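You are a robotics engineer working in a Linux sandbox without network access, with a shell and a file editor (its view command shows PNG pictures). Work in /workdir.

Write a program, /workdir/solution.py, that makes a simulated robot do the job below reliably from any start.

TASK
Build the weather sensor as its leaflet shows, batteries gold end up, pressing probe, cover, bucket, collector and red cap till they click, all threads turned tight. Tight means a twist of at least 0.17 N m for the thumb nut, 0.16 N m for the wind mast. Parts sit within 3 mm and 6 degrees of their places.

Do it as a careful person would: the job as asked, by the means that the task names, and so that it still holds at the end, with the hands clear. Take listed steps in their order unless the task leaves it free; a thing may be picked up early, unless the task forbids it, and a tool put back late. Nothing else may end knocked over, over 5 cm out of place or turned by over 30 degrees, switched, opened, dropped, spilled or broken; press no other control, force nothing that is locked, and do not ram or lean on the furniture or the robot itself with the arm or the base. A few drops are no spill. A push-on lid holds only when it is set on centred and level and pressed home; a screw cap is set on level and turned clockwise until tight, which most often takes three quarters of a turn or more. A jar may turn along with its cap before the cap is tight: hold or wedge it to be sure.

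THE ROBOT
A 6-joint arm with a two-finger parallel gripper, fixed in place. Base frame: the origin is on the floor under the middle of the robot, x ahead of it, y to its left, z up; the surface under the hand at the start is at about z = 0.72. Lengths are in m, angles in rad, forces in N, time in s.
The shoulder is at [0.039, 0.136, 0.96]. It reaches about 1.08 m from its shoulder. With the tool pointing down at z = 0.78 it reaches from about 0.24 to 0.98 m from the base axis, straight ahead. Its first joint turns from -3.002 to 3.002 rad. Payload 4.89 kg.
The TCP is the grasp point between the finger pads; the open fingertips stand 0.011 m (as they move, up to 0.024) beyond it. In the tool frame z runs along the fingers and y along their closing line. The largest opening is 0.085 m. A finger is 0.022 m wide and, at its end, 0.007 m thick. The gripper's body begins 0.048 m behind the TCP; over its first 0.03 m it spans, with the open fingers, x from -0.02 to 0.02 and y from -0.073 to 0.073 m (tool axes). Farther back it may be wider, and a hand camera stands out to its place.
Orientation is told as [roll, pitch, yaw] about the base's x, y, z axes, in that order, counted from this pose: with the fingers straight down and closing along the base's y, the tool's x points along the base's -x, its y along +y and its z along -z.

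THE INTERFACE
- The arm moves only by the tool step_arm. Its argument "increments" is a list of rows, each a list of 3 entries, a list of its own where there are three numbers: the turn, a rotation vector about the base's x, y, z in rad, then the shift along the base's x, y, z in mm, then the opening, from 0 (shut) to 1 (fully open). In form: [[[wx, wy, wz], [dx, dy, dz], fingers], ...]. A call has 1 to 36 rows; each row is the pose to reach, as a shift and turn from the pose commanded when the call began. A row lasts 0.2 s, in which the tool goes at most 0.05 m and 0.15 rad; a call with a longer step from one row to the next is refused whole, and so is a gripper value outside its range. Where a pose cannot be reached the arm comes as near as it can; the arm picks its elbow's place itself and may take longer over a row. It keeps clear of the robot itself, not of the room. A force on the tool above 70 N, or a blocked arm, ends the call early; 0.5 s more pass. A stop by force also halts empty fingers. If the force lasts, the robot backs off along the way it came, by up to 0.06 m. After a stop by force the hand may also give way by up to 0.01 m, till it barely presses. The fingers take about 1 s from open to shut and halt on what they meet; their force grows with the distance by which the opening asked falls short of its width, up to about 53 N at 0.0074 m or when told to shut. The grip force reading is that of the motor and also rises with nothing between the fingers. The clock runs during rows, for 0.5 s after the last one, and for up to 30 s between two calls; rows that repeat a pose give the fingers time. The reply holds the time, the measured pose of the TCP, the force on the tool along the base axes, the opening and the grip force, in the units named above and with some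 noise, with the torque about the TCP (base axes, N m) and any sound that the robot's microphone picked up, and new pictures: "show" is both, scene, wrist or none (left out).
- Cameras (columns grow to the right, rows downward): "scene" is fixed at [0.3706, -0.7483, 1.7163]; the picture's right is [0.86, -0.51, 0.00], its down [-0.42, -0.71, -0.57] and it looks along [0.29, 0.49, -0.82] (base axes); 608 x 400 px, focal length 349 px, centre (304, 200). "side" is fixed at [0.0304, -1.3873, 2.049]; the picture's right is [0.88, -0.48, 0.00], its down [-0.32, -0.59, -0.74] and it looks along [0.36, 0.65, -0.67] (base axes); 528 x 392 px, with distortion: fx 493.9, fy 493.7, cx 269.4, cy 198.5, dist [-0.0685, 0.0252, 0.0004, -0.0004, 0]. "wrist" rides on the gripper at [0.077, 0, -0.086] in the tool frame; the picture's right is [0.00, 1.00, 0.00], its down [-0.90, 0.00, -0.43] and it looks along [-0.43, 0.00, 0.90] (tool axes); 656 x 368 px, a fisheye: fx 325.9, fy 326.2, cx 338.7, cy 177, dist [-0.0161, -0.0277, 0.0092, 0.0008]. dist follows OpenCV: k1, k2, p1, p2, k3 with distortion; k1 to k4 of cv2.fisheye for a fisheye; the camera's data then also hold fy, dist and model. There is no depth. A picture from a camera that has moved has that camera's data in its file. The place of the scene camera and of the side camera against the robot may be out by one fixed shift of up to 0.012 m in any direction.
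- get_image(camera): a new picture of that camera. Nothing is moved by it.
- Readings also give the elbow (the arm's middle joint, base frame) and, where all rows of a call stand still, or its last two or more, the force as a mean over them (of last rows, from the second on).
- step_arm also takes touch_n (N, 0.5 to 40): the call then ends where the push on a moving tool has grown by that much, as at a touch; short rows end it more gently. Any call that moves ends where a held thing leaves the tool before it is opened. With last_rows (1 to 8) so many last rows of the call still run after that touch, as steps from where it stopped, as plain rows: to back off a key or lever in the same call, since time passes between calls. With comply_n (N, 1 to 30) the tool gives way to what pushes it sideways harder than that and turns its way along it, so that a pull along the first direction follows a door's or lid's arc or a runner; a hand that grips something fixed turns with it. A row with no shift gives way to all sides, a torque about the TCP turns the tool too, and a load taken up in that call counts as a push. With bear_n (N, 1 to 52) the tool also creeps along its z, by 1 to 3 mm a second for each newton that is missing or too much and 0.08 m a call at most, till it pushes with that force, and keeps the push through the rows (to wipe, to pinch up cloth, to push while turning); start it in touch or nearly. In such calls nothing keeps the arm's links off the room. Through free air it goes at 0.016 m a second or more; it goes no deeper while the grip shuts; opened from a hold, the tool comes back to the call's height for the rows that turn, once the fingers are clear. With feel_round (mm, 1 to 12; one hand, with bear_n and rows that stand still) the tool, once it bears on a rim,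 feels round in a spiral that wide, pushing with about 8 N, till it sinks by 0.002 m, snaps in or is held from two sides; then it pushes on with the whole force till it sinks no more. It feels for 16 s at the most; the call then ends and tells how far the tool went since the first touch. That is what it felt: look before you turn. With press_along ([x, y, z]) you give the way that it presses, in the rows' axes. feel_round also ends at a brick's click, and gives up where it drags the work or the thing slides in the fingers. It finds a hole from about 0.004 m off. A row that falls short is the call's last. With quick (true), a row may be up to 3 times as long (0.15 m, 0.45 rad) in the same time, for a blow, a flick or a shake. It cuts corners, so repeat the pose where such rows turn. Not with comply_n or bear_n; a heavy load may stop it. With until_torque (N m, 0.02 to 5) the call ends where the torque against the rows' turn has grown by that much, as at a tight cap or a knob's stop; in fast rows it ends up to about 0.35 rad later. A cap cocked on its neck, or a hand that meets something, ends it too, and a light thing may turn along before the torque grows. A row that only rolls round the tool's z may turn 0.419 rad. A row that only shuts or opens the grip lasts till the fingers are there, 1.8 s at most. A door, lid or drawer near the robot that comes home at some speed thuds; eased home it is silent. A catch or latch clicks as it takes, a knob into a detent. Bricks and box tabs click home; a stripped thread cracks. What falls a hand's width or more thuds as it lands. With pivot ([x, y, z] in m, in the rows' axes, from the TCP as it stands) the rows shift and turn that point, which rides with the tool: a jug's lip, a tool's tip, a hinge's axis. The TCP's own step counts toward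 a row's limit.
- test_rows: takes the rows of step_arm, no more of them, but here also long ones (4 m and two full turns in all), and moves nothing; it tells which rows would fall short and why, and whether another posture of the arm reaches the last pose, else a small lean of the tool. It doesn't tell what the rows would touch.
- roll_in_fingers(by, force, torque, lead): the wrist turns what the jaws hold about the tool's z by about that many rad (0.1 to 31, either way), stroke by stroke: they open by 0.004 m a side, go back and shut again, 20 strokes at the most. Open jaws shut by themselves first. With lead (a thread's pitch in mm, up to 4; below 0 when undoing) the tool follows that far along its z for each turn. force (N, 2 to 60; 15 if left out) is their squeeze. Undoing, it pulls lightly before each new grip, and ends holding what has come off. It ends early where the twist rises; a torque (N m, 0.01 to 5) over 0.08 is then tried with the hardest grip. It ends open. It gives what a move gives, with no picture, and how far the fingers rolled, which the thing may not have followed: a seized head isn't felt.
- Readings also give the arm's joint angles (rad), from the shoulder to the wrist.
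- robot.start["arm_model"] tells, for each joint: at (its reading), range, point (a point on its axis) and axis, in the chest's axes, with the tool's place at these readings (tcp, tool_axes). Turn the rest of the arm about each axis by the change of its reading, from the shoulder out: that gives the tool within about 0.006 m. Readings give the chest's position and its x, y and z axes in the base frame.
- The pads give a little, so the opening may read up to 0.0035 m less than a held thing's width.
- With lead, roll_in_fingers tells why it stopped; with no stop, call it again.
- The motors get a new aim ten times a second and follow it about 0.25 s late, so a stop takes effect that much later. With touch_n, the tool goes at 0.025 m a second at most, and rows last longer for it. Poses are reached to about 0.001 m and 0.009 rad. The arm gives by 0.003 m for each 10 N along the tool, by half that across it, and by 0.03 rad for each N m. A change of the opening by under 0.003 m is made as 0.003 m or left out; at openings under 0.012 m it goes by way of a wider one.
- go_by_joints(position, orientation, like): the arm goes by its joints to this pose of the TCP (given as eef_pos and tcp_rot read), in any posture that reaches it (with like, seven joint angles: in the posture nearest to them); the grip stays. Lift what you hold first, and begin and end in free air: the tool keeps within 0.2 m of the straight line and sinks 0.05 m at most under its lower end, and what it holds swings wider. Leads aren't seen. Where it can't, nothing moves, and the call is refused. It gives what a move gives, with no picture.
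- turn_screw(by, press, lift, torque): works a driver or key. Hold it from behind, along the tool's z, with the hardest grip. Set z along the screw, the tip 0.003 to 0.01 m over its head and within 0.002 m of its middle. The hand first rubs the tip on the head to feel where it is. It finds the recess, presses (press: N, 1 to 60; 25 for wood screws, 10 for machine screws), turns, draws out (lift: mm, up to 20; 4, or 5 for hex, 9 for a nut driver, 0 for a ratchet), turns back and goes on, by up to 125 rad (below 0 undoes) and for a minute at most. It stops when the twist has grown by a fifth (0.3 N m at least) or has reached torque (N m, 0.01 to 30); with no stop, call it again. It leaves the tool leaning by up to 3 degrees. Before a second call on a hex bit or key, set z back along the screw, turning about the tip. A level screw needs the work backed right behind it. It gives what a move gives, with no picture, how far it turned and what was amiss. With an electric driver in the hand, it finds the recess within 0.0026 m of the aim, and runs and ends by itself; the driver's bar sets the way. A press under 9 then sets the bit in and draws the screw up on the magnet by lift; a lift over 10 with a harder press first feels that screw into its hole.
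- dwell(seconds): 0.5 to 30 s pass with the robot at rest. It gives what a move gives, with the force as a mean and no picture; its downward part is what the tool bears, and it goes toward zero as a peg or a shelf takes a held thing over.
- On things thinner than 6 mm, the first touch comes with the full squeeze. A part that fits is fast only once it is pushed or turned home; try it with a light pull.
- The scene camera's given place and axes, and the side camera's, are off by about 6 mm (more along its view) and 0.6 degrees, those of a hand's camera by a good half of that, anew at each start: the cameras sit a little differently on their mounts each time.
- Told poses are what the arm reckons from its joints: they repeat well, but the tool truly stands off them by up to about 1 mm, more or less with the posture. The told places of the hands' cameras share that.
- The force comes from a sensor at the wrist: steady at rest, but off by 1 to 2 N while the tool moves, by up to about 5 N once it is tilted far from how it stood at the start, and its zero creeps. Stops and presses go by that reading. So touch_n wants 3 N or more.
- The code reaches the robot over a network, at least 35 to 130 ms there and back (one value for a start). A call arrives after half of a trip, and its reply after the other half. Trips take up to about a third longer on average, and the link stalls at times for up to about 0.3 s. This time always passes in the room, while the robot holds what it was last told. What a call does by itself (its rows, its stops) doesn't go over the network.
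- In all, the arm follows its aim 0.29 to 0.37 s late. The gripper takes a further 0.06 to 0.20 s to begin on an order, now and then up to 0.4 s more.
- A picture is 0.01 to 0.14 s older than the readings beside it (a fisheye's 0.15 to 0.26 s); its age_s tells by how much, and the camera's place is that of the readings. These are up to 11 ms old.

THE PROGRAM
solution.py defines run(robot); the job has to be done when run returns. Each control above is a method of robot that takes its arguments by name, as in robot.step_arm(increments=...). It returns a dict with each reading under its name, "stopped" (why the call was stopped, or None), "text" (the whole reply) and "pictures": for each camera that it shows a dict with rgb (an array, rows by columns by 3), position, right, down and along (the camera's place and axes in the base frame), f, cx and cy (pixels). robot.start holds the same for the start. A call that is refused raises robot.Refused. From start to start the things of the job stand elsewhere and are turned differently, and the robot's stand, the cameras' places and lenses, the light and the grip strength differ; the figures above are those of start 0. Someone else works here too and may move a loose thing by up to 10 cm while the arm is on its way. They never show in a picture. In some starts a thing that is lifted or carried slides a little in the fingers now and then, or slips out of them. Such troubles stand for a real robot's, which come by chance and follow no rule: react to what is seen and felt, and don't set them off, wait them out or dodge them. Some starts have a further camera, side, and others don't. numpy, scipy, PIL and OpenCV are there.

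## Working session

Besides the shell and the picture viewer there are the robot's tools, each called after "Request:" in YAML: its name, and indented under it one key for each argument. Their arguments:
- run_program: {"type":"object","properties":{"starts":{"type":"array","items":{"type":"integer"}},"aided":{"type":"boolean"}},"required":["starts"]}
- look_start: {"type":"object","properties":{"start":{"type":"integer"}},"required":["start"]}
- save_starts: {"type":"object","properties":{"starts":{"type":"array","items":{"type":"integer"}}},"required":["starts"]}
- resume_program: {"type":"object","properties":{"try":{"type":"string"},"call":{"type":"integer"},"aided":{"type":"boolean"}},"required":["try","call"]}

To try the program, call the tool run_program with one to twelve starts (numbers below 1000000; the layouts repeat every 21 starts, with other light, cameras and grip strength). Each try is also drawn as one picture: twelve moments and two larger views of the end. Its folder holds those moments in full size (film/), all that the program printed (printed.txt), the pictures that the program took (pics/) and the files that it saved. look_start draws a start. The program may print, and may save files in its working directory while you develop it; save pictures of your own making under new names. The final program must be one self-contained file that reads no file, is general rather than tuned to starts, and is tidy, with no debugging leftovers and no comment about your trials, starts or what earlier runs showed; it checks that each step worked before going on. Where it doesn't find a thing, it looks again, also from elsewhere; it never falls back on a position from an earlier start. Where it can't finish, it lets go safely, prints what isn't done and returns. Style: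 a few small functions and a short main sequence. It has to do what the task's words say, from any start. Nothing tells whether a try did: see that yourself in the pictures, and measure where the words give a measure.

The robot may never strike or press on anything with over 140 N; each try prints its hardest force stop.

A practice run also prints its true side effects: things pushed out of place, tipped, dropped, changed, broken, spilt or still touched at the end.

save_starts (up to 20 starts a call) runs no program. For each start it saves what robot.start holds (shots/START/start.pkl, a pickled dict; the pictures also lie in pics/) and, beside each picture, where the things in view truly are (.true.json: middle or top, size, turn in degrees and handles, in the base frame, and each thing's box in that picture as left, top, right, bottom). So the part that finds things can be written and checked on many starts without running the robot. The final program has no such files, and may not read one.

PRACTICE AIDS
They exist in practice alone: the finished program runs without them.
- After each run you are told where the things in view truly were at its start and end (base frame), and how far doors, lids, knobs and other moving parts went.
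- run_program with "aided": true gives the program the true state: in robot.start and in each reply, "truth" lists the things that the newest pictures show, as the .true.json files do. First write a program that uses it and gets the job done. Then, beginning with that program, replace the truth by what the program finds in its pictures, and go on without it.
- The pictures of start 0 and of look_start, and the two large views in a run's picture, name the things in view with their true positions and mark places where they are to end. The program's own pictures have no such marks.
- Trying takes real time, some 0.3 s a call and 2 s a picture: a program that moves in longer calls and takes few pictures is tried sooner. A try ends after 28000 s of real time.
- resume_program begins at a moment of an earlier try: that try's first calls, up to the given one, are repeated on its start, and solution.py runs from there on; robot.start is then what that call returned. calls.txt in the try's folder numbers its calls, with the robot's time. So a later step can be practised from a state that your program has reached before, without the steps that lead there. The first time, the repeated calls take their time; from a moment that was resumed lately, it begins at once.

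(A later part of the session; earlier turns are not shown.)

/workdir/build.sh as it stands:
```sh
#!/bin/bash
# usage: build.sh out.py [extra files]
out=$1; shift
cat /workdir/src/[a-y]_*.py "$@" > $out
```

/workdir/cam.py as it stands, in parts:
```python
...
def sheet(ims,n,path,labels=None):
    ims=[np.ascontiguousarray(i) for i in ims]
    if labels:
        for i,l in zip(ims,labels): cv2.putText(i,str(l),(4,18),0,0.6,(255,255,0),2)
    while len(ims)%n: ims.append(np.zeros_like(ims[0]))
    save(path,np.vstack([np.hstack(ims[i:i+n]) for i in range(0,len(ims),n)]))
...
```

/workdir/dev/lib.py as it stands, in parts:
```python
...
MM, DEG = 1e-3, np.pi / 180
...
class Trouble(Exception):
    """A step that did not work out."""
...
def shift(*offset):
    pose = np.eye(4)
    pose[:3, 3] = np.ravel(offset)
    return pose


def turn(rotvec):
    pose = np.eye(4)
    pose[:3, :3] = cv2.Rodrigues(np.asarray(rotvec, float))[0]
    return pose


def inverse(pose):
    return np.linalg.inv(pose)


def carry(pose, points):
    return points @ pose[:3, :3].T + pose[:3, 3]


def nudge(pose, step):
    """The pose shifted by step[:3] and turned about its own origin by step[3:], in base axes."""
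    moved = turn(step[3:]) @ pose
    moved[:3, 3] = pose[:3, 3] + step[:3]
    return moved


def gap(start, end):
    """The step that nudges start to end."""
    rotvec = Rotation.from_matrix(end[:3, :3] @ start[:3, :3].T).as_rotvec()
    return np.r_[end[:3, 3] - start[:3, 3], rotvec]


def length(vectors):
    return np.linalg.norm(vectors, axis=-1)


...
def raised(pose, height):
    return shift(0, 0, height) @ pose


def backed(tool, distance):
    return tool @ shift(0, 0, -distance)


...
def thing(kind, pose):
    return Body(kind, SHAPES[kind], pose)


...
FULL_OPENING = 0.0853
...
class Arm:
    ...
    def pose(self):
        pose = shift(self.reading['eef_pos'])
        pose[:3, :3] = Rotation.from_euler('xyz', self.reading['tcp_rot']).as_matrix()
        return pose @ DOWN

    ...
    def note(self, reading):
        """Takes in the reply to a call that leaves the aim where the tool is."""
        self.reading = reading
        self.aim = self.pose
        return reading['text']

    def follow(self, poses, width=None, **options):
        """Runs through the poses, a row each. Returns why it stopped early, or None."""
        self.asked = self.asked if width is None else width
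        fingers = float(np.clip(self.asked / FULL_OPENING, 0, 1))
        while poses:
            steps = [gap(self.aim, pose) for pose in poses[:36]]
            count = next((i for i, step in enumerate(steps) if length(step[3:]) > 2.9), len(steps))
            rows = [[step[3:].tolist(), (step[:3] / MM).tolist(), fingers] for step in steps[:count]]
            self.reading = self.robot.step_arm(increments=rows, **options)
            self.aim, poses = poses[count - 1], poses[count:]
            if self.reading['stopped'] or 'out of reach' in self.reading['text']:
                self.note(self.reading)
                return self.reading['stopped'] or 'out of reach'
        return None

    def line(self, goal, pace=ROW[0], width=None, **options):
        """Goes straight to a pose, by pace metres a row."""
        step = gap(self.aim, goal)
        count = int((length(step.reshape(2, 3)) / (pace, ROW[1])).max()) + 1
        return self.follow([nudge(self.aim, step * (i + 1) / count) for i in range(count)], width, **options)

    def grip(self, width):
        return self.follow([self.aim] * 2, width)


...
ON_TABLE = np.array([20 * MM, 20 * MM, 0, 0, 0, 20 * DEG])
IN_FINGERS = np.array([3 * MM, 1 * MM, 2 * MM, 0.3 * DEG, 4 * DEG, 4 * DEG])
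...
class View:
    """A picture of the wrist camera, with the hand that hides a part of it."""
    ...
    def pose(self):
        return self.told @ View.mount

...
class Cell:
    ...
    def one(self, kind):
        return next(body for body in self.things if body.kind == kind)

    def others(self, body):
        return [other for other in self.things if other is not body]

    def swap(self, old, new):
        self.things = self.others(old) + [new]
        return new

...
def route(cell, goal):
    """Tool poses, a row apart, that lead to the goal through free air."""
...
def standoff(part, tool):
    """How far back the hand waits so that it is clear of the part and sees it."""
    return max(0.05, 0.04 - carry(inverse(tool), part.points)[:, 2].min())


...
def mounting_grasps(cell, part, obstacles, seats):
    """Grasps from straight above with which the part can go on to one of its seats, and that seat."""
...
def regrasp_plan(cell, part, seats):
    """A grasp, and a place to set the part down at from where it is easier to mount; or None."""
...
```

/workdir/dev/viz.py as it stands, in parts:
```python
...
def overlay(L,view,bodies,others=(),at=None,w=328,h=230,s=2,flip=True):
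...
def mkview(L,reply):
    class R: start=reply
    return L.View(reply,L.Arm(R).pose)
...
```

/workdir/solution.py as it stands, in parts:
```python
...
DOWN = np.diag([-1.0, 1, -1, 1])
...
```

View /workdir/v/a.png

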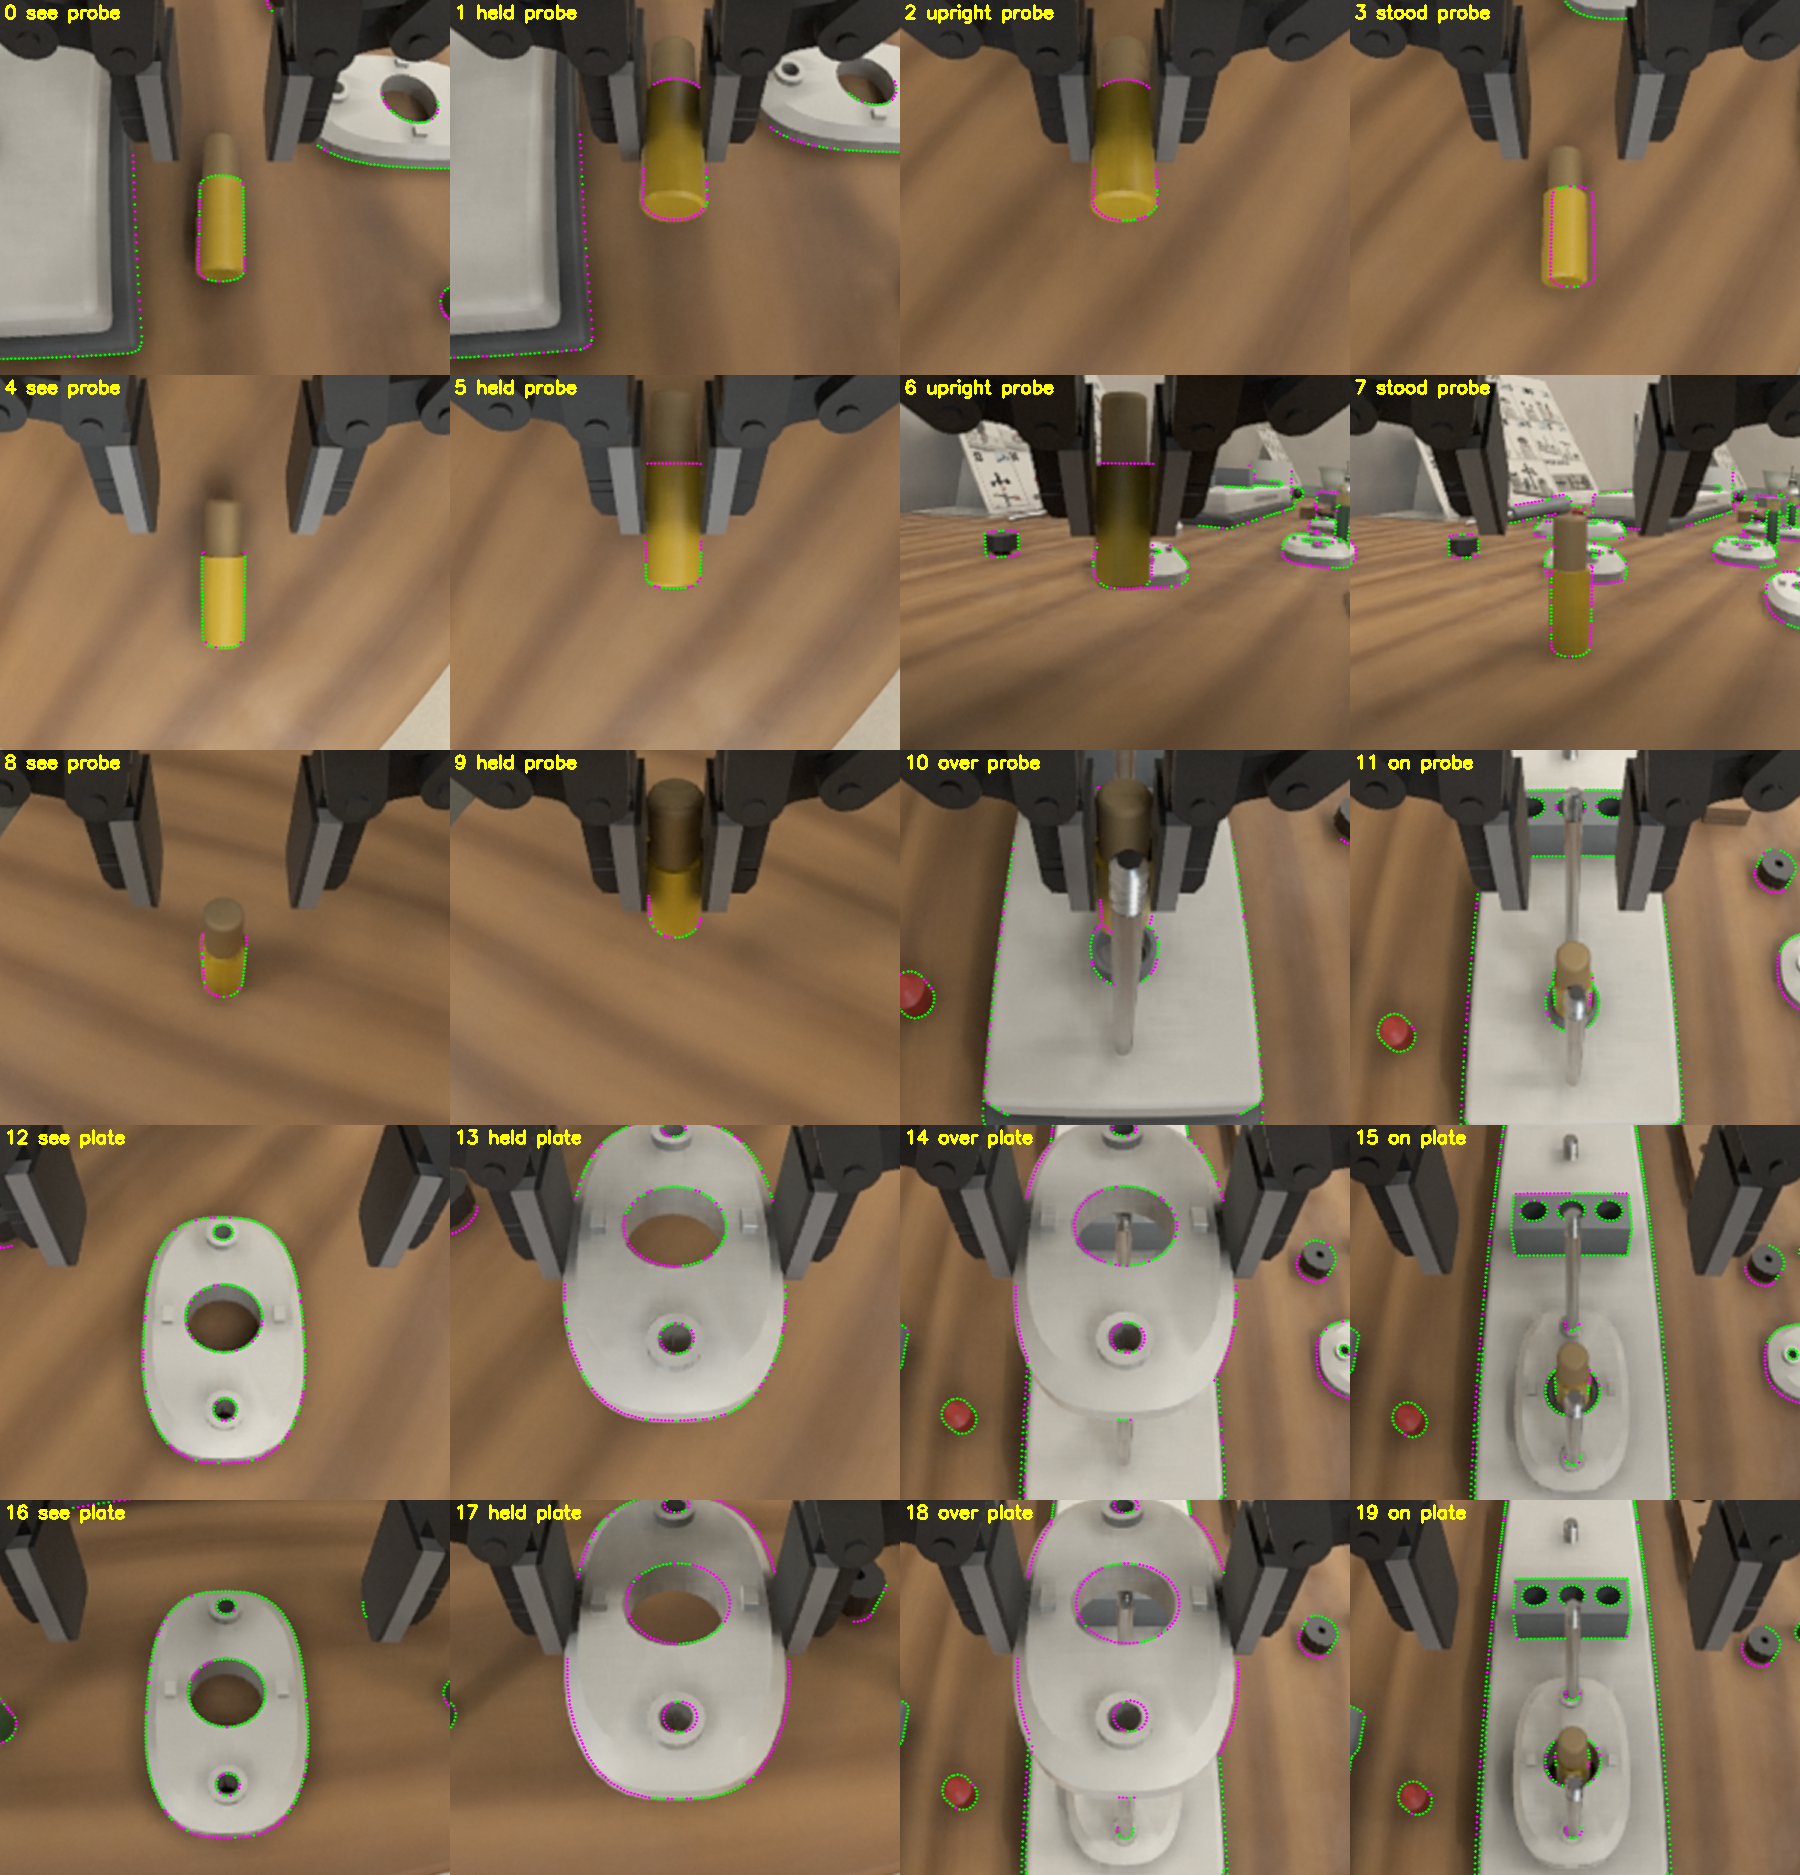

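```bash
cd /workdir && python - <<'E'
s=open('src/c_arm.py').read()
s=s.replace('''                return self.reading['stopped'] or 'out of reach'
        return None
''','''                return self.reading['stopped'] or 'out of reach'
        if length(gap(self.aim, self.pose)[:3]) > 2.5 * MM and length(self.reading['wrist_force']) < 4:
            self.note(self.reading)
        return None
''')
open('src/c_arm.py','w').write(s)
E
cat > src/g_handle.py <<'E'


# ---------------------------------------------------------------- handling parts

def travel(cell, goal, width=None):
    """Goes to a pose through free air."""
    if width is not None:
        cell.arm.asked = width
    stop = cell.arm.follow(route(cell, goal))
    if stop:
        raise Trouble(stop)


def look(cell):
    cell.arm.follow([cell.arm.aim], show='wrist')
    return View(cell.arm.reading, cell.arm.pose)


def measure_held(cell, view):
    """Measures how the part sits in the fingers now."""
    part, share = fit(cell.held.at(view.tool @ cell.held.pose), [view], cell.things, IN_FINGERS, view.tool)
    cell.held = part.at(inverse(view.tool) @ part.pose)
    return part


def pick(cell, part, grasp):
    """Goes over a part, looks at it once more, and lifts it."""
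    arm = cell.arm
    travel(cell, backed(grasp.tool, standoff(part, grasp.tool)), grasp.opening)
    seen, share = fit(part, [look(cell)], cell.others(part))
    if share < 0.3:
        raise Trouble('not there')
    tool, part = seen.pose @ inverse(part.pose) @ grasp.tool, cell.swap(part, seen)
    arm.line(backed(tool, 0.025))
    arm.line(tool, 5 * MM, touch_n=6)
    arm.grip(0)
    cell.held, cell.things = part.at(inverse(tool) @ part.pose), cell.others(part)
    arm.line(backed(tool, 0.04), 0.02)


def release(cell, pose, opening):
    """Lets go of the part, which stands at a pose, and backs off."""
    arm, part = cell.arm, cell.held.at(pose)
    arm.grip(opening)
    cell.held, cell.things = None, cell.things + [part]
    arm.line(backed(arm.aim, standoff(part, arm.aim)), 0.02)
    return part


def set_down(cell, placed, opening):
    arm, tool = cell.arm, placed.pose @ inverse(cell.held.pose)
    travel(cell, raised(tool, 0.03))
    arm.line(raised(tool, 8 * MM), 0.01)
    arm.line(raised(tool, -4 * MM), 2 * MM, touch_n=3)
    return release(cell, placed.pose, opening)


def fetch(cell, part, seats):
    """Gets a part into the fingers so that it can be mounted; returns the grasp and the seat."""
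    for _ in range(4):
        for grasp, seat in mounting_grasps(cell, part, cell.others(part), seats):
            pick(cell, part, grasp)
            return grasp, seat
        grasp, placed = regrasp_plan(cell, part, seats)
        pick(cell, part, grasp)
        part = set_down(cell, placed, grasp.opening)
E
cat > dev/spy.py <<'E'


# ======== development only
import pickle, time, sys, base64, zlib, warnings
warnings.filterwarnings('ignore','Gimbal')
LOG=[]; CALLS=[0]; CELL=[None]; CHECK={}
STD={'t','eef_pos','tcp_rot','wrist_force','mean force','wrist_torque','opening','grip_force','joint angles','elbow',"joints allow a turn about the tool's z of",'chest position','chest axes','truth'}
def show(pose): return f"({pose[0,3]*1e3:.1f},{pose[1,3]*1e3:.1f},{pose[2,3]*1e3-720:.1f}) {np.round(Rotation.from_matrix(pose[:3,:3]).as_euler('ZYX',degrees=True),1).tolist()}"
def mmdeg(g): return np.round(g*[1e3,1e3,1e3,1/DEG,1/DEG,1/DEG],2).tolist()
def caller():
    f=sys._getframe(2); names=[]
    while f and len(names)<2:
        if f.f_code.co_name not in('follow','line','grip','call','<module>','<genexpr>','<listcomp>'): names.append(f.f_code.co_name)
        f=f.f_back
    return '<'.join(names)
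class Spy:
    def __init__(s,robot): s.robot=robot; s.start=robot.start; s.Refused=robot.Refused
    def __getattr__(s,name):
        def call(**k):
            who=caller(); l=getattr(s.robot,name)(**k); CALLS[0]+=1; cell=CELL[0]
            if 'eef_pos' in l:
                extra=[x.replace('the force on the tool changed by as much as was asked','TOUCH').split('; the commanded pose')[0][:300] for x in l['text'].split('\n') if x and x.split(':')[0] not in STD]
                opts={a:b for a,b in k.items() if a not in('increments','show')}
                if extra or opts or who.split('<')[0] not in('look','travel'):
                    p=l['eef_pos']; print(f"  #{CALLS[0]} {who} {opts or ''} t={l['t']:.0f} ({p[0]*1e3:.1f},{p[1]*1e3:.1f},{p[2]*1e3-720:.1f}) F={l['wrist_force']} Tz={l['wrist_torque'][2]} w={l['opening']*1e3:.1f} g={l['grip_force']:.0f}",*extra)
            if l.get('pictures') and cell:
                r=dict(l); r['pictures']={n:{**p,'rgb':cv2.imencode('.png',p['rgb'])[1]} for n,p in l['pictures'].items()}
                LOG.append(dict(call=CALLS[0],tag=who,reply=r,mount=View.mount,things=[(b.kind,b.pose) for b in cell.things],held=cell.held and (cell.held.kind,cell.held.pose)))
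            return l
        return call
_fit=fit
def fit(body,views,others,*a,**k):
    new,q=_fit(body,views,others,*a,**k); who=sys._getframe(1).f_code.co_name
    if who not in QUIET:
        g=gap(body.pose,new.pose)
        if len(a)>1: g=(g.reshape(2,3)@a[1][:3,:3]).ravel()
        print(f'  fit {who} {body.kind} q={q:.2f} moved {mmdeg(g)} pic {len(LOG)-1}')
    return new,q
QUIET={'find','identify'}
_Cell=Cell
class Cell(_Cell):
    def __init__(s,robot): super().__init__(robot); CELL[0]=s
def checkpoint(cell,tag):
    d={k:v for k,v in vars(cell).items() if k not in('arm','things','held','views')}
    CHECK[CALLS[0]]=dict(tag=tag,things=[(b.kind,b.pose) for b in cell.things],held=cell.held and (cell.held.kind,cell.held.pose),mount=View.mount,rest=d,asked=cell.arm.asked)
    print(f'== {tag} at call {CALLS[0]} real {time.time()-T0:.0f}s cpu {time.process_time():.0f}s')
def restore(cell):
    c=pickle.loads(zlib.decompress(base64.b64decode(STATE))); CALLS[0]=c['call']
    cell.things=[thing(*t) for t in c['things']]; cell.held=c['held'] and thing(*c['held']); View.mount=c['mount']; vars(cell).update(c['rest']); cell.arm.asked=c['asked']
    return c['tag']
def dump(): pickle.dump(dict(log=LOG,check=CHECK),open('log.pkl','wb'))
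T0=time.time(); STATE=None
E
cat > dev/w0.py <<'E'
def flat(x,y,yaw=0): return shift(x*MM,y*MM,.72)@turn(yaw*DEG*Z)
def lying(x,y,yaw,h,pitch=0): return flat(x,y,yaw)@shift(0,0,h*MM)@turn((90+pitch)*DEG*Y)
def world0(cell):
    T=[('bracket',flat(755.2,-200.4,-90.03)),('plate',flat(691.7,215.2,-57.1)),('plate',flat(583,-95,-7)),('plate',flat(598,89,-80)),('plate',flat(531,234,-78)),('plate',flat(905,293,-33)),
     ('roof',flat(778.8,63.4,-153.8)),('battery',flat(585.3,-8)),('battery',flat(576,-188)),('battery',flat(624,-525)),('probe',lying(671.8,-28.4,-96.5,7.8)),('nut',flat(619.6,-170.3)),('nut',flat(801,222)),
     ('bucket',flat(535.2,-374.2,-117.95)@shift(0,0,.0105)@turn(-90*DEG*X)),('cover',flat(600.5,-446.6,-108.86)@shift(0,0,.0168)@turn(-90*DEG*X)@shift(0,0,.0562)@turn(np.pi*X)),
     ('vane',flat(556.8,-572.3,-86.6)),('guard',flat(654,-627.9)),('rotor',flat(765.9,-621.5,-2.3)),('collector',flat(767.7,-484)),('cap',flat(850.5,-62.3)),('mast',lying(906.1,-115.9,88.9,15,1.8)),
     ('block',flat(645,-274,90)),('leaflet',flat(950,-200,-90))]
    cell.edge=np.array([(.5,-.8),(1.15,-.8),(1.15,.42),(.5,.42)])
    cell.things+= [thing(k,p) for k,p in T]
    View.mount=nudge(np.eye(4),np.array([1.37*MM,-.86*MM,-2.58*MM,-.14*DEG,-.07*DEG,-.15*DEG]))
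ROUND=tuple(range(0,360,15))
STEPS=[('probe',(-135,0,40),49,ROUND,'clicks'),*[('plate',(-135,0,40+15*k),142,(0,180),'rests') for k in range(5)],('roof',(-135,0,115),142,(0,180),'rests'),
 *[('nut',(x,0,129),142,ROUND,'screws') for x in(-169,-101)],*[('battery',(-35,y,40),66,ROUND,'rests') for y in(-21,0,21)],('cover',(-35,0,40),90,(90,270),'clicks'),
 ('bucket',(135,0,40),49,(0,180),'clicks'),('collector',(135,0,40),68,ROUND,'clicks'),('guard',(135,0,108),126,ROUND,'rests'),('mast',(37,0,40),57,ROUND,'screws'),
 ('vane',(37,0,170),249,(0,),'rests'),('rotor',(37,0,197),249,(0,120,240),'rests'),('cap',(37,0,242),249,ROUND,'clicks')]
def bring(cell,step):
    kind,place,mouth,yaws,how=step; arm=cell.arm; b=cell.one('bracket')
    part=[p for p in cell.things if p.kind==kind and p.pose[2,3]<.75][0]
    seats=[b.pose@shift(np.array(place)*MM)@turn(y*DEG*Z) for y in yaws]
    g,seat=fetch(cell,part,seats); up=(mouth-place[2])*MM
    travel(cell,raised(seat,up+.02)@inverse(cell.held.pose)); v=look(cell); held=measure_held(cell,v)
    new,q=fit(b,[v],cell.others(b)+[held],reaches=(5,3,2,2)); cell.swap(b,new); seat=new.pose@inverse(b.pose)@seat
    goal=seat@inverse(cell.held.pose)
    arm.line(raised(goal,up+.003),.01); foot(cell,seat)
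    return goal,seat,g
def foot(cell,seat): print('   foot off',mmdeg(gap(seat,cell.arm.pose@cell.held.pose)))
def seated(cell,body):
    fit(body,[look(cell)],cell.others(body),ON_TABLE+[0,0,.005,0,0,0],reaches=(6,4,2,2))
def simple(cell,step):
    arm=cell.arm; goal,seat,g=bring(cell,step)
    arm.line(raised(goal,.005 if step[:2]==('plate',(-135,0,40)) else -.005),.004,touch_n=5); foot(cell,seat)
    if step[4]=='clicks':
        arm.line(raised(goal,-.03),.002,touch_n=40); foot(cell,seat)
    left=(arm.pose@cell.held.pose)[2,3]-seat[2,3]
    if left>.009: look(cell); raise Trouble('stuck')
    seated(cell,release(cell,seat,min(g.width+.008,FULL_OPENING)))
def run(robot):
    cell=Cell(Spy(robot)); world0(cell); first=restore(cell) if STATE else 0
    try: main(cell,first)
    finally: checkpoint(cell,'end'); dump()
E
cat > dev/m5.py <<'E'
def main(cell,first):
    arm=cell.arm
    for i,step in list(enumerate(STEPS))[first:]:
        checkpoint(cell,i)
        if step[4]!='screws': simple(cell,step); continue
        goal,seat,g=bring(cell,step)
        arm.line(goal,.002,touch_n=4); foot(cell,seat); look(cell); checkpoint(cell,'screw')
        for k in range(3):
            arm.note(arm.robot.roll_in_fingers(by=6.3,force=15,torque=.2,lead=1.0)); arm.asked=arm.width
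            v=look(cell); fit(cell.held.at(raised(seat,.010-.002*k)),[v],cell.things,ON_TABLE*.05+[0,0,.005,0,0,0],reaches=(14,10,6,4,2,2))
        return
E
cat > dev/state.py <<'E'
import sys,pickle,zlib,base64
d=pickle.load(open(f'/workdir/runs/{sys.argv[1]}/log.pkl','rb'))['check']
if len(sys.argv)<3: print({k:v['tag'] for k,v in d.items()}); sys.exit()
c=d[int(sys.argv[2])]; c['call']=int(sys.argv[2])
if len(sys.argv)>3: c['tag']=int(sys.argv[3])
print(f"STATE={base64.b64encode(zlib.compress(pickle.dumps(c)))!r}")
E
cat > dev/showlog.py <<'E'
import sys,pickle; sys.path[:0]=['/workdir','/workdir/dev']
import lib as L, cam as K, viz, numpy as np, cv2
from lib import *
def load(run):
    log=pickle.load(open(f'/workdir/runs/{run}/log.pkl','rb'))['log']
    for e in log:
        for p in e['reply']['pictures'].values(): p['rgb']=cv2.imdecode(p['rgb'],1)
    return log
if __name__=='__main__':
    log=load(sys.argv[1]); full='full' in sys.argv; raw='raw' in sys.argv
    sel=[]
    for a in sys.argv[2:]:
        if ':' in a: sel+=list(range(len(log)))[slice(*[int(x) if x else None for x in a.split(':')])]
        elif a.lstrip('-').isdigit(): sel.append(int(a))
    ims=[];lab=[]
    for i in sel:
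        e=log[i]; View.mount=e['mount']; v=viz.mkview(L,e['reply']); T=[thing(k,p) for k,p in e['things'] if k not in('stand','leaflet','block')]
        if e['held']: T=[thing(e['held'][0],v.tool@e['held'][1])]+T
        at=carry(v.tool,np.array([0,0,.055])); T=[] if raw else T
        ims.append(viz.overlay(L,v,T,at=at,w=656,h=368,s=1) if full else viz.overlay(L,v,T,at=at,w=300,h=250,s=1.3 if len(sel)>6 else 1.7)); lab.append(f"{i} #{e['call']} {e['tag'][5:]}")
    K.sheet(ims,2 if full else 4 if len(sel)>6 else 3,'/workdir/v/a.png',lab)
E
./build.sh solution.py dev/spy.py dev/w0.py dev/m5.py
```

```text
(no output)
```

Request:
run_program:
  starts: [0]

```text
start 0: the program crashed; ended at 116 s after 60 calls; force stops 0; side effects: ws plate0 is still touched; picture: runs/008_start0/film.png
truly, at the start (base frame, m): sensor bracket middle [0.755, -0.2, 0.791], turned -90.0 degrees; shield plate middle [0.583, -0.095, 0.728], turned -7.0 degrees; shield plate middle [0.598, 0.089, 0.728], turned -80.0 degrees; shield plate middle [0.531, 0.234, 0.728], turned -78.0 degrees; shield plate middle [0.905, 0.293, 0.728], turned -33.0 degrees; shield plate middle [0.692, 0.215, 0.728], turned -57.0 degrees; solar roof middle [0.779, 0.063, 0.727], turned -154.0 degrees; green battery middle [0.585, -0.008, 0.745], turned 168.0 degrees; green battery middle [0.576, -0.188, 0.745], turned 149.0 degrees; green battery middle [0.624, -0.525, 0.745], turned 175.0 degrees; wind vane middle [0.557, -0.579, 0.733], turned -87.0 degrees; cup rotor middle [0.778, -0.621, 0.742], turned 1.0 degrees; leaf guard middle [0.654, -0.627, 0.733], turned 81.0 degrees; temperature probe middle [0.669, -0.055, 0.728], turned -97.0 degrees; thumb nut middle [0.801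, 0.222, 0.728], turned 90.0 degrees; thumb nut middle [0.619, -0.17, 0.728], turned -131.0 degrees
truly, at the end (base frame, m): sensor bracket middle [0.755, -0.2, 0.791], turned -90.0 degrees; shield plate middle [0.754, -0.065, 0.857], turned -90.0 degrees; shield plate middle [0.598, 0.089, 0.728], turned -80.0 degrees; shield plate middle [0.531, 0.234, 0.728], turned -78.0 degrees; shield plate middle [0.905, 0.293, 0.728], turned -33.0 degrees; shield plate middle [0.754, -0.065, 0.768], turned -90.0 degrees; solar roof middle [0.779, 0.063, 0.727], turned -154.0 degrees; green battery middle [0.585, -0.008, 0.745], turned 168.0 degrees; green battery middle [0.576, -0.188, 0.745], turned 149.0 degrees; green battery middle [0.624, -0.525, 0.745], turned 175.0 degrees; wind vane middle [0.557, -0.579, 0.733], turned -87.0 degrees; cup rotor middle [0.778, -0.621, 0.742], turned 1.0 degrees; leaf guard middle [0.654, -0.627, 0.733], turned 81.0 degrees; temperature probe middle [0.755, -0.065, 0.787], turned 9.0 degrees; thumb nut middle [0.801, 0.222, 0.728], turned 90.0 degrees; thumb nut middle [0.619, -0.17, 0.728], turned -131.0 degrees
.8, 0.3] Tz=-0.01 w=76.0 g=0
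  #41 pick<fetch  t=79 (691.1,215.9,21.4) F=[-0.1, -0.6, 0.7] Tz=-0.01 w=56.0 g=51
  #42 pick<fetch  t=80 (691.1,216.0,61.4) F=[-0.6, -0.5, -0.3] Tz=-0.04 w=56.0 g=51
  fit measure_held plate q=0.89 moved [-0.95, 0.55, 0.27, -0.06, 0.09, -0.24] pic 6
  fit bring bracket q=0.82 moved [-0.02, -0.11, 0.0, 0.0, 0.0, -0.01] pic 6
  #45 bring<simple  t=86 (753.5,-63.9,166.8) F=[-0.4, 0.3, 0.1] Tz=-0.01 w=56.0 g=51
   foot off [-1.28, 0.58, 105.68, -0.08, 0.17, -0.32]
  #46 simple<main {'touch_n': 5} t=92 (754.6,-63.6,66.8) F=[-0.3, 0.0, -0.2] Tz=-0.01 w=56.0 g=51
   foot off [-0.19, 0.88, 5.68, -0.08, 0.23, -0.21]
  #47 release<simple  t=93 (754.6,-63.6,66.8) F=[0.1, 0.2, 0.1] Tz=-0.01 w=64.4 g=0
  #48 release<simple  t=94 (754.4,-63.5,116.1) F=[0.2, -0.3, -0.2] Tz=-0.01 w=64.4 g=0
  fit seated plate q=0.80 moved [-0.49, 1.13, 0.54, 0.0, 0.0, -0.1] pic 7
== 2 at call 49 real 69s cpu 2s
  fit pick plate q=0.85 moved [0.22, -0.2, 0.0, 0.0, 0.0, 0.1] pic 8
  #52 pick<fetch  t=102 (582.7,-94.5,46.0) F=[-0.4, -0.5, -0.2] Tz=-0.02 w=76.3 g=0
  #53 pick<fetch {'touch_n': 6} t=104 (582.5,-94.5,21.4) F=[-0.6, -0.7, 0.1] Tz=-0.01 w=76.3 g=0
  #54 pick<fetch  t=106 (582.5,-94.5,21.6) F=[-0.3, -0.4, 0.4] Tz=0.0 w=56.0 g=50
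  #55 pick<fetch  t=107 (582.2,-94.3,61.0) F=[0.1, -0.2, 0.0] Tz=-0.02 w=56.0 g=51
  fit measure_held plate q=0.86 moved [-0.68, 0.73, 0.6, -0.03, -0.17, -0.46] pic 9
  fit bring bracket q=0.87 moved [-0.15, -0.16, 0.0, 0.0, 0.0, -0.05] pic 9
  #58 bring<simple  t=113 (753.6,-64.0,166.4) F=[0.1, -0.3, 0.0] Tz=-0.01 w=56.0 g=50
   foot off [-0.96, 1.01, 89.94, -0.05, 0.2, -0.27]
  #59 simple<main {'touch_n': 5} t=115 (754.4,-64.4,150.8) F=[0.0, -0.1, -0.6] Tz=-0.01 w=56.0 g=50 stopped in row 6: TOUCH
   foot off [-0.16, 0.61, 74.34, -0.05, 0.2, -0.27]
== end at call 60 real 84s cpu 2s
Traceback (most recent call last):
  File "solution.py", line 877, in run
    try: main(cell,first)
         ~~~~^^^^^^^^^^^^
  File "solution.py", line 883, in main
    if step[4]!='screws': simple(cell,step); continue
                          ~~~~~~^^^^^^^^^^^
  File "solution.py", line 873, in simple
    if left>.009: look(cell); raise Trouble('stuck')
                              ^^^^^^^^^^^^^^^^^^^^^^
<run_path>.Trouble: stuck
```

```bash
cd /workdir && cat > dev/m6.py <<'E'
def main(cell,first):
    arm=cell.arm; seat=cell.one('bracket').pose@shift(-.135,0,.055); arm.asked=0
    foot(cell,seat)
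    arm.follow([arm.aim]*3,bear_n=8,feel_round=3); foot(cell,seat); print(arm.reading['text'])
    arm.line(raised(arm.aim,-.09),.004,touch_n=6); foot(cell,seat)
    release(cell,seat,.066)
    P=shift(.62,-.1,.92)@DOWN; travel(cell,P)
    import builtins
    def quiet(f,*a,**k):
        pr=builtins.print; builtins.print=lambda *a,**k:None
        try: f(*a,**k)
        finally: builtins.print=pr
    def err(T): return mmdeg(gap(T,arm.pose))
    for name,off in (('vertical',(0,0,.008)),('diagonal',(.004,.004,.008))):
        print(name)
        for d in [(0,0),(0,0),(0,0),(.3,0),(.6,0),(.9,0),(0,.3),(0,.6),(0,.9),(0,0)]:
            T=shift(d[0]*MM,d[1]*MM,0)@P
            quiet(arm.follow,[shift(*off)@T]*3+[shift(*np.array(off)/2)@T,T,T]); print(d,err(P))
    print('down')
    for k in range(1,8):
        T=raised(P,-.004*k); quiet(arm.line,T,.002,touch_n=5); print(err(T))
    print('hold')
    for k in range(4): quiet(arm.follow,[T]*5); print(err(T))
    print('creep')
    for k in range(1,9): quiet(arm.follow,[shift(0,.0003*k,0)@T]*2); print(round(.3*k,1),err(T))
    print('yaw')
    for k in range(1,6): quiet(arm.follow,[nudge(T,np.r_[0,.0024,0,0,0,.2*k*DEG])]*2); print(round(.2*k,1),err(T))
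E
python dev/state.py 008_start0; python dev/state.py 008_start0 60 0 > dev/st.py; ./build.sh solution.py dev/spy.py dev/w0.py dev/m6.py dev/st.py; tail -3 runs/008_start0/calls.txt
```

```text
{0: 0, 36: 1, 49: 2, 60: 'end'}
58 113.0 s step_arm
59 114.9 s step_arm
60 115.9 s step_arm
```

Request:
resume_program:
  try: "008_start0"
  call: 60

```text
start 0: the program ran to its end; ended at 201 s after 49 calls; force stops 0; side effects: none; picture: runs/009_start0/film.png
truly, at the start (base frame, m): sensor bracket middle [0.755, -0.2, 0.791], turned -90.0 degrees; shield plate middle [0.583, -0.095, 0.728], turned -7.0 degrees; shield plate middle [0.598, 0.089, 0.728], turned -80.0 degrees; shield plate middle [0.531, 0.234, 0.728], turned -78.0 degrees; shield plate middle [0.905, 0.293, 0.728], turned -33.0 degrees; shield plate middle [0.692, 0.215, 0.728], turned -57.0 degrees; solar roof middle [0.779, 0.063, 0.727], turned -154.0 degrees; green battery middle [0.585, -0.008, 0.745], turned 168.0 degrees; green battery middle [0.576, -0.188, 0.745], turned 149.0 degrees; green battery middle [0.624, -0.525, 0.745], turned 175.0 degrees; wind vane middle [0.557, -0.579, 0.733], turned -87.0 degrees; cup rotor middle [0.778, -0.621, 0.742], turned 1.0 degrees; leaf guard middle [0.654, -0.627, 0.733], turned 81.0 degrees; temperature probe middle [0.669, -0.055, 0.728], turned -97.0 degrees; thumb nut middle [0.801, 0.222, 0.728], turned 90.0 degrees; thumb nut middle [0.619, -0.17, 0.728], turned -131.0 degrees
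truly, at the end (base frame, m): sensor bracket middle [0.755, -0.2, 0.791], turned -90.0 degrees; shield plate middle [0.755, -0.066, 0.783], turned -90.0 degrees; shield plate middle [0.598, 0.089, 0.728], turned -80.0 degrees; shield plate middle [0.531, 0.234, 0.728], turned -78.0 degrees; shield plate middle [0.905, 0.293, 0.728], turned -33.0 degrees; shield plate middle [0.754, -0.065, 0.768], turned -90.0 degrees; solar roof middle [0.779, 0.063, 0.727], turned -154.0 degrees; green battery middle [0.585, -0.008, 0.745], turned 168.0 degrees; green battery middle [0.576, -0.188, 0.745], turned 149.0 degrees; green battery middle [0.624, -0.525, 0.745], turned 175.0 degrees; wind vane middle [0.557, -0.579, 0.733], turned -87.0 degrees; cup rotor middle [0.778, -0.621, 0.742], turned 1.0 degrees; leaf guard middle [0.654, -0.627, 0.733], turned 81.0 degrees; temperature probe middle [0.755, -0.065, 0.787], turned 9.0 degrees; thumb nut middle [0.801, 0.222, 0.728], turned 90.0 degrees; thumb nut middle [0.619, -0.17, 0.728], turned -131.0 degrees
bout the tool's z of: [1.745, -4.189]
the tool went since the first touch: [0.0004, -0.0011, -0.0725]
chest position: [-0.0001, 0.0001, 0.96]
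chest axes: [[1.0, -0.0001, 0.0], [0.0001, 1.0, 0.0], [0.0, 0.0, 1.0]]
stopped in row 3: it sank and bears again, or is held from two sides; the commanded pose is now the measured one
  #62 main<run {'touch_n': 6} t=124 (754.8,-65.3,76.4) F=[-0.3, -0.4, -0.1] Tz=-0.02 w=56.0 g=50 stopped in row 2: TOUCH
   foot off [0.3, -0.22, -0.06, 0.12, 0.09, 0.53]
  #63 release<main  t=125 (754.8,-65.3,76.4) F=[0.2, -0.2, 0.0] Tz=-0.01 w=66.4 g=0
  #64 release<main  t=126 (754.8,-65.2,125.9) F=[0.0, -0.1, -0.8] Tz=-0.02 w=66.4 g=0
vertical
(0, 0) [0.0, 0.0, 0.2, -0.17, 0.11, 0.0]
(0, 0) [0.0, 0.0, -0.1, -0.17, 0.11, 0.0]
(0, 0) [0.0, 0.0, 0.3, -0.17, 0.11, 0.0]
(0.3, 0) [0.0, 0.0, -0.1, -0.17, 0.11, 0.0]
(0.6, 0) [1.1, 0.1, 0.2, -0.17, 0.11, 0.0]
(0.9, 0) [1.1, 0.1, -0.3, -0.17, 0.11, 0.0]
(0, 0.3) [0.0, 0.7, 0.1, -0.17, 0.11, 0.0]
(0, 0.6) [0.0, 0.7, 0.1, -0.17, 0.11, 0.0]
(0, 0.9) [0.0, 0.7, -0.3, -0.17, 0.11, 0.0]
(0, 0) [0.0, 0.7, -0.1, -0.17, 0.11, 0.0]
diagonal
(0, 0) [0.2, 0.5, -0.3, -0.17, 0.11, 0.0]
(0, 0) [0.1, -0.2, -0.2, -0.17, 0.11, 0.0]
(0, 0) [0.3, 0.2, 0.0, -0.17, 0.11, 0.0]
(0.3, 0) [0.8, 0.5, -0.5, -0.17, 0.11, 0.0]
(0.6, 0) [0.8, 0.3, 0.2, -0.17, 0.11, 0.0]
(0.9, 0) [1.3, 0.2, -0.2, -0.17, 0.11, 0.0]
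(0, 0.3) [-0.2, -0.1, -0.5, -0.17, 0.11, 0.0]
(0, 0.6) [0.0, 0.4, 0.2, -0.17, 0.11, 0.0]
(0, 0.9) [0.4, 1.4, -0.1, -0.17, 0.11, 0.0]
(0, 0) [0.0, 0.5, -0.3, -0.17, 0.11, 0.0]
down
[-0.1, 0.6, -0.1, -0.17, 0.11, 0.0]
[0.1, 0.5, -0.3, -0.17, 0.11, 0.0]
[0.3, 0.5, -0.1, -0.17, 0.11, 0.0]
[0.2, 0.5, -0.5, -0.17, 0.11, 0.0]
[0.3, 0.5, -0.4, -0.17, 0.11, 0.0]
[0.4, 0.4, -0.3, -0.17, 0.11, 0.0]
[0.1, 0.4, -0.4, -0.17, 0.11, 0.0]
hold
[0.2, 0.4, -0.3, -0.17, 0.11, 0.0]
[0.2, 0.4, -0.3, -0.17, 0.11, 0.0]
[0.2, 0.4, -0.3, -0.17, 0.11, 0.0]
[0.2, 0.4, -0.3, -0.17, 0.11, 0.0]
creep
0.3 [0.2, 0.4, -0.3, -0.17, 0.11, 0.0]
0.6 [0.2, 0.4, -0.3, -0.17, 0.11, 0.0]
0.9 [0.2, 0.4, -0.3, -0.17, 0.11, 0.0]
1.2 [0.4, 1.4, -0.2, -0.17, 0.11, 0.0]
1.5 [-0.2, 1.8, -0.2, -0.17, 0.11, 0.0]
1.8 [-0.2, 1.9, -0.1, -0.17, 0.11, 0.0]
2.1 [-0.2, 1.9, -0.1, -0.17, 0.11, 0.0]
2.4 [0.2, 2.6, -0.3, -0.17, 0.11, 0.0]
yaw
0.2 [0.2, 2.5, -0.3, -0.17, 0.11, 0.0]
0.4 [0.2, 2.5, -0.3, -0.23, 0.11, 0.52]
0.6 [0.2, 2.5, -0.3, -0.23, 0.11, 0.52]
0.8 [0.2, 2.5, -0.3, -0.23, 0.11, 0.52]
1.0 [0.1, 2.6, -0.3, -0.23, 0.11, 1.03]
== end at call 109 real 122s cpu 1s
```

```bash
cd /workdir && cat >> src/g_handle.py <<'E'


def line_up(cell, pose):
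    """Brings the held part to a pose, more exactly than one move does."""
    arm = cell.arm
    arm.line(pose @ inverse(cell.held.pose), 0.01)
    for _ in range(6):
        miss = gap(arm.pose @ cell.held.pose, pose)
        if length(miss[:2]) < 0.3 * MM and abs(miss[3:]).max() < 0.4 * DEG:
            return
        aim = nudge(arm.aim, miss * (0.6, 0.6, 0, 0.4, 0.4, 0.4))
        arm.follow([shift(2 * MM, 2 * MM, 2 * MM) @ aim, aim])


def height_over(cell, seat):
    return (cell.arm.pose @ cell.held.pose)[2, 3] - seat[2, 3]


def feel_in(cell, force):
    """Lets the tool feel for the hole under the held part and push it in."""
    cell.arm.follow([cell.arm.aim] * 3, bear_n=force, feel_round=3)
    return cell.arm.reading['text']
E
python - <<'E'
s=open('dev/w0.py').read()
s=s.replace("arm.line(raised(goal,up+.003),.01); foot(cell,seat)","line_up(cell,raised(seat,up+.003)); foot(cell,seat)")
a=s.index('def simple'); b=s.index('def run(')
s=s[:a]+'''def simple(cell,step):
    arm=cell.arm; goal,seat,g=bring(cell,step)
    arm.line(raised(arm.aim,-height_over(cell,seat)+(.005 if step[:2]==('plate',(-135,0,40)) else -.005)),.004,touch_n=5); foot(cell,seat)
    if step[4]=='clicks': feel_in(cell,45); foot(cell,seat)
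    elif height_over(cell,seat)>.007: feel_in(cell,8); foot(cell,seat)
    if height_over(cell,seat)>.009: look(cell); raise Trouble('stuck')
    seated(cell,release(cell,seat,min(g.width+.008,FULL_OPENING)))
'''+s[b:]
open('dev/w0.py','w').write(s)
s=open('dev/m5.py').read()
s=s.replace("arm.line(goal,.002,touch_n=4); foot(cell,seat);","arm.line(raised(arm.aim,-.02),.002,touch_n=4); foot(cell,seat);")
open('dev/m5.py','w').write(s)
E
python dev/state.py 008_start0 49 > dev/st.py; ./build.sh solution.py dev/spy.py dev/w0.py dev/m5.py dev/st.py
```

```text
(no output)
```

Request:
resume_program:
  try: "008_start0"
  call: 49

```text
start 0: the program ran to its end; ended at 349 s after 94 calls; force stops 0; side effects: none; picture: runs/010_start0/film.png
truly, at the start (base frame, m): sensor bracket middle [0.755, -0.2, 0.791], turned -90.0 degrees; shield plate middle [0.583, -0.095, 0.728], turned -7.0 degrees; shield plate middle [0.598, 0.089, 0.728], turned -80.0 degrees; shield plate middle [0.531, 0.234, 0.728], turned -78.0 degrees; shield plate middle [0.905, 0.293, 0.728], turned -33.0 degrees; shield plate middle [0.692, 0.215, 0.728], turned -57.0 degrees; solar roof middle [0.779, 0.063, 0.727], turned -154.0 degrees; green battery middle [0.585, -0.008, 0.745], turned 168.0 degrees; green battery middle [0.576, -0.188, 0.745], turned 149.0 degrees; green battery middle [0.624, -0.525, 0.745], turned 175.0 degrees; wind vane middle [0.557, -0.579, 0.733], turned -87.0 degrees; cup rotor middle [0.778, -0.621, 0.742], turned 1.0 degrees; leaf guard middle [0.654, -0.627, 0.733], turned 81.0 degrees; temperature probe middle [0.669, -0.055, 0.728], turned -97.0 degrees; thumb nut middle [0.801, 0.222, 0.728], turned 90.0 degrees; thumb nut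 middle [0.619, -0.17, 0.728], turned -131.0 degrees
truly, at the end (base frame, m): sensor bracket middle [0.755, -0.2, 0.791], turned -90.0 degrees; shield plate middle [0.754, -0.066, 0.782], turned -90.0 degrees; shield plate middle [0.754, -0.066, 0.797], turned -90.0 degrees; shield plate middle [0.755, -0.066, 0.812], turned -90.0 degrees; shield plate middle [0.754, -0.065, 0.827], turned -90.0 degrees; shield plate middle [0.754, -0.065, 0.767], turned -90.0 degrees; solar roof middle [0.754, -0.066, 0.842], turned 90.0 degrees; green battery middle [0.585, -0.008, 0.745], turned 168.0 degrees; green battery middle [0.576, -0.188, 0.745], turned 149.0 degrees; green battery middle [0.624, -0.525, 0.745], turned 175.0 degrees; wind vane middle [0.557, -0.579, 0.733], turned -87.0 degrees; cup rotor middle [0.778, -0.621, 0.742], turned 1.0 degrees; leaf guard middle [0.654, -0.627, 0.733], turned 81.0 degrees; temperature probe middle [0.754, -0.065, 0.787], turned 9.0 degrees; thumb nut middle [0.801, 0.222, 0.728], turned 90.0 degrees; thumb nut middle [0.754, -0.031, 0.86], turned -131.0 degrees
f q=0.95 moved [0.51, 0.52, 0.34, -0.07, 0.11, -0.04] pic 13
  fit bring bracket q=0.87 moved [0.1, 0.13, 0.0, 0.0, 0.0, -0.02] pic 13
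  #121 line_up<bring  t=230 (754.8,-65.6,166.0) F=[-0.1, 0.0, -0.7] Tz=0.01 w=56.0 g=50
   foot off [-0.05, 0.27, 29.81, -0.18, 0.04, 0.37]
  #122 simple<main {'touch_n': 5} t=233 (755.3,-65.7,136.0) F=[0.1, -0.3, 0.7] Tz=0.01 w=56.0 g=51 stopped in row 9: TOUCH
   foot off [0.45, 0.21, -0.19, -0.07, 0.04, 0.37]
  #123 release<simple  t=234 (755.3,-65.6,136.0) F=[0.1, -0.1, 0.1] Tz=0.01 w=64.4 g=0
  #124 release<simple  t=236 (754.5,-65.2,185.7) F=[0.3, 0.4, -0.5] Tz=-0.01 w=64.4 g=0
  fit seated roof q=0.85 moved [0.24, 0.31, 0.28, 0.0, 0.0, 0.23] pic 14
== 7 at call 125 real 180s cpu 3s
  fit pick nut q=0.47 moved [-0.27, 0.03, 0.0, 0.0, 0.0, 0.12] pic 15
  #128 pick<fetch  t=242 (618.4,-170.3,52.4) F=[0.2, 0.6, 0.2] Tz=0.01 w=44.4 g=0
  #129 pick<fetch {'touch_n': 6} t=244 (618.9,-170.2,27.2) F=[0.3, -0.2, 0.4] Tz=0.01 w=44.4 g=0
  #130 pick<fetch  t=246 (618.9,-170.2,27.3) F=[0.0, -0.1, 0.9] Tz=0.01 w=23.2 g=53
  #131 pick<fetch  t=247 (618.5,-170.0,67.5) F=[0.1, 0.1, -0.4] Tz=-0.02 w=23.2 g=53
  fit measure_held nut q=0.07 moved [-1.31, -0.49, 0.04, 0.02, -0.76, -0.03] pic 16
  fit bring bracket q=0.91 moved [0.0, 0.03, 0.0, 0.0, 0.0, 0.05] pic 16
  #134 line_up<bring  t=253 (753.7,-30.9,172.2) F=[0.2, -0.5, 0.0] Tz=0.01 w=23.2 g=53
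  #135 line_up<bring  t=254 (754.2,-30.7,172.4) F=[0.1, 0.2, -0.2] Tz=-0.01 w=23.2 g=53
   foot off [-0.17, 0.05, 16.35, 0.08, -0.1, -0.04]
  #136 main<run {'touch_n': 4} t=256 (754.5,-31.3,161.8) F=[0.6, -0.2, 0.0] Tz=-0.01 w=23.2 g=53 stopped in row 8: TOUCH
   foot off [0.17, -0.61, 5.75, -0.07, -0.18, -0.04]
== screw at call 137 real 201s cpu 4s
  #138 main<run {'by': 6.3, 'force': 15, 'torque': 0.2, 'lead': 1.0} t=286 (754.0,-31.0,161.3) F=[-0.7, 0.3, 0.0] Tz=-0.01 w=35.1 g=0 fingers rolled: 6.301 strokes: 4
  fit main nut q=0.38 moved [-0.37, 0.08, -5.11, 0.0, 0.0, 0.01] pic 18
  #140 main<run {'by': 6.3, 'force': 15, 'torque': 0.2, 'lead': 1.0} t=317 (754.9,-31.1,161.2) F=[-0.2, 0.4, -0.3] Tz=-0.01 w=35.1 g=0 fingers rolled: 6.301 strokes: 4
  fit main nut q=0.40 moved [-0.28, -0.07, -4.85, 0.0, 0.0, -0.01] pic 19
  #142 main<run {'by': 6.3, 'force': 15, 'torque': 0.2, 'lead': 1.0} t=348 (755.3,-30.9,160.9) F=[-0.2, 0.0, -0.2] Tz=0.0 w=35.1 g=0 fingers rolled: 6.301 strokes: 4
  fit main nut q=0.41 moved [-0.1, 0.17, -3.88, 0.0, 0.0, -0.02] pic 20
== end at call 143 real 334s cpu 4s
```

```bash
cd /workdir && grep -E "foot off|feel_in|==|measure" runs/010_start0/printed.txt | head -32 | cut -c1-200; grep -c line_up runs/010_start0/printed.txt; ./build.sh dev/lib.py; python dev/showlog.py 010_start0 15:21
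```

```text
== 2 at call 49 real 64s cpu 1s
  fit measure_held plate q=0.88 moved [-0.3, 0.6, 0.43, -0.03, -0.08, -0.16] pic 1
   foot off [-0.02, -0.1, 90.12, 0.09, -0.26, -0.2]
   foot off [-0.12, 0.0, -0.18, 0.09, -0.26, -0.2]
== 3 at call 63 real 87s cpu 1s
  fit measure_held plate q=0.89 moved [-0.12, 0.77, 0.3, -0.1, -0.18, 0.22] pic 4
   foot off [0.07, 0.02, 75.04, 0.28, 0.13, 0.1]
   foot off [0.27, 0.29, -0.06, 0.23, 0.13, 0.1]
== 4 at call 77 real 108s cpu 2s
  fit measure_held plate q=0.89 moved [-0.13, 0.58, 0.01, -0.02, -0.1, 0.12] pic 7
   foot off [0.02, 0.22, 59.94, -0.16, 0.03, 0.03]
   foot off [0.42, 0.22, -0.36, -0.16, 0.03, 0.03]
== 5 at call 93 real 130s cpu 2s
  fit measure_held plate q=0.83 moved [-0.37, 0.39, 0.04, 0.04, -0.49, 0.08] pic 10
   foot off [-0.42, 0.21, 45.11, 0.03, -0.19, -0.05]
   foot off [-0.02, -0.09, -0.59, 0.03, -0.19, -0.05]
== 6 at call 112 real 156s cpu 3s
  fit measure_held roof q=0.95 moved [0.51, 0.52, 0.34, -0.07, 0.11, -0.04] pic 13
   foot off [-0.05, 0.27, 29.81, -0.18, 0.04, 0.37]
   foot off [0.45, 0.21, -0.19, -0.07, 0.04, 0.37]
== 7 at call 125 real 180s cpu 3s
  fit measure_held nut q=0.07 moved [-1.31, -0.49, 0.04, 0.02, -0.76, -0.03] pic 16
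   foot off [-0.17, 0.05, 16.35, 0.08, -0.1, -0.04]
   foot off [0.17, -0.61, 5.75, -0.07, -0.18, -0.04]
== screw at call 137 real 201s cpu 4s
== end at call 143 real 334s cpu 4s
18
```

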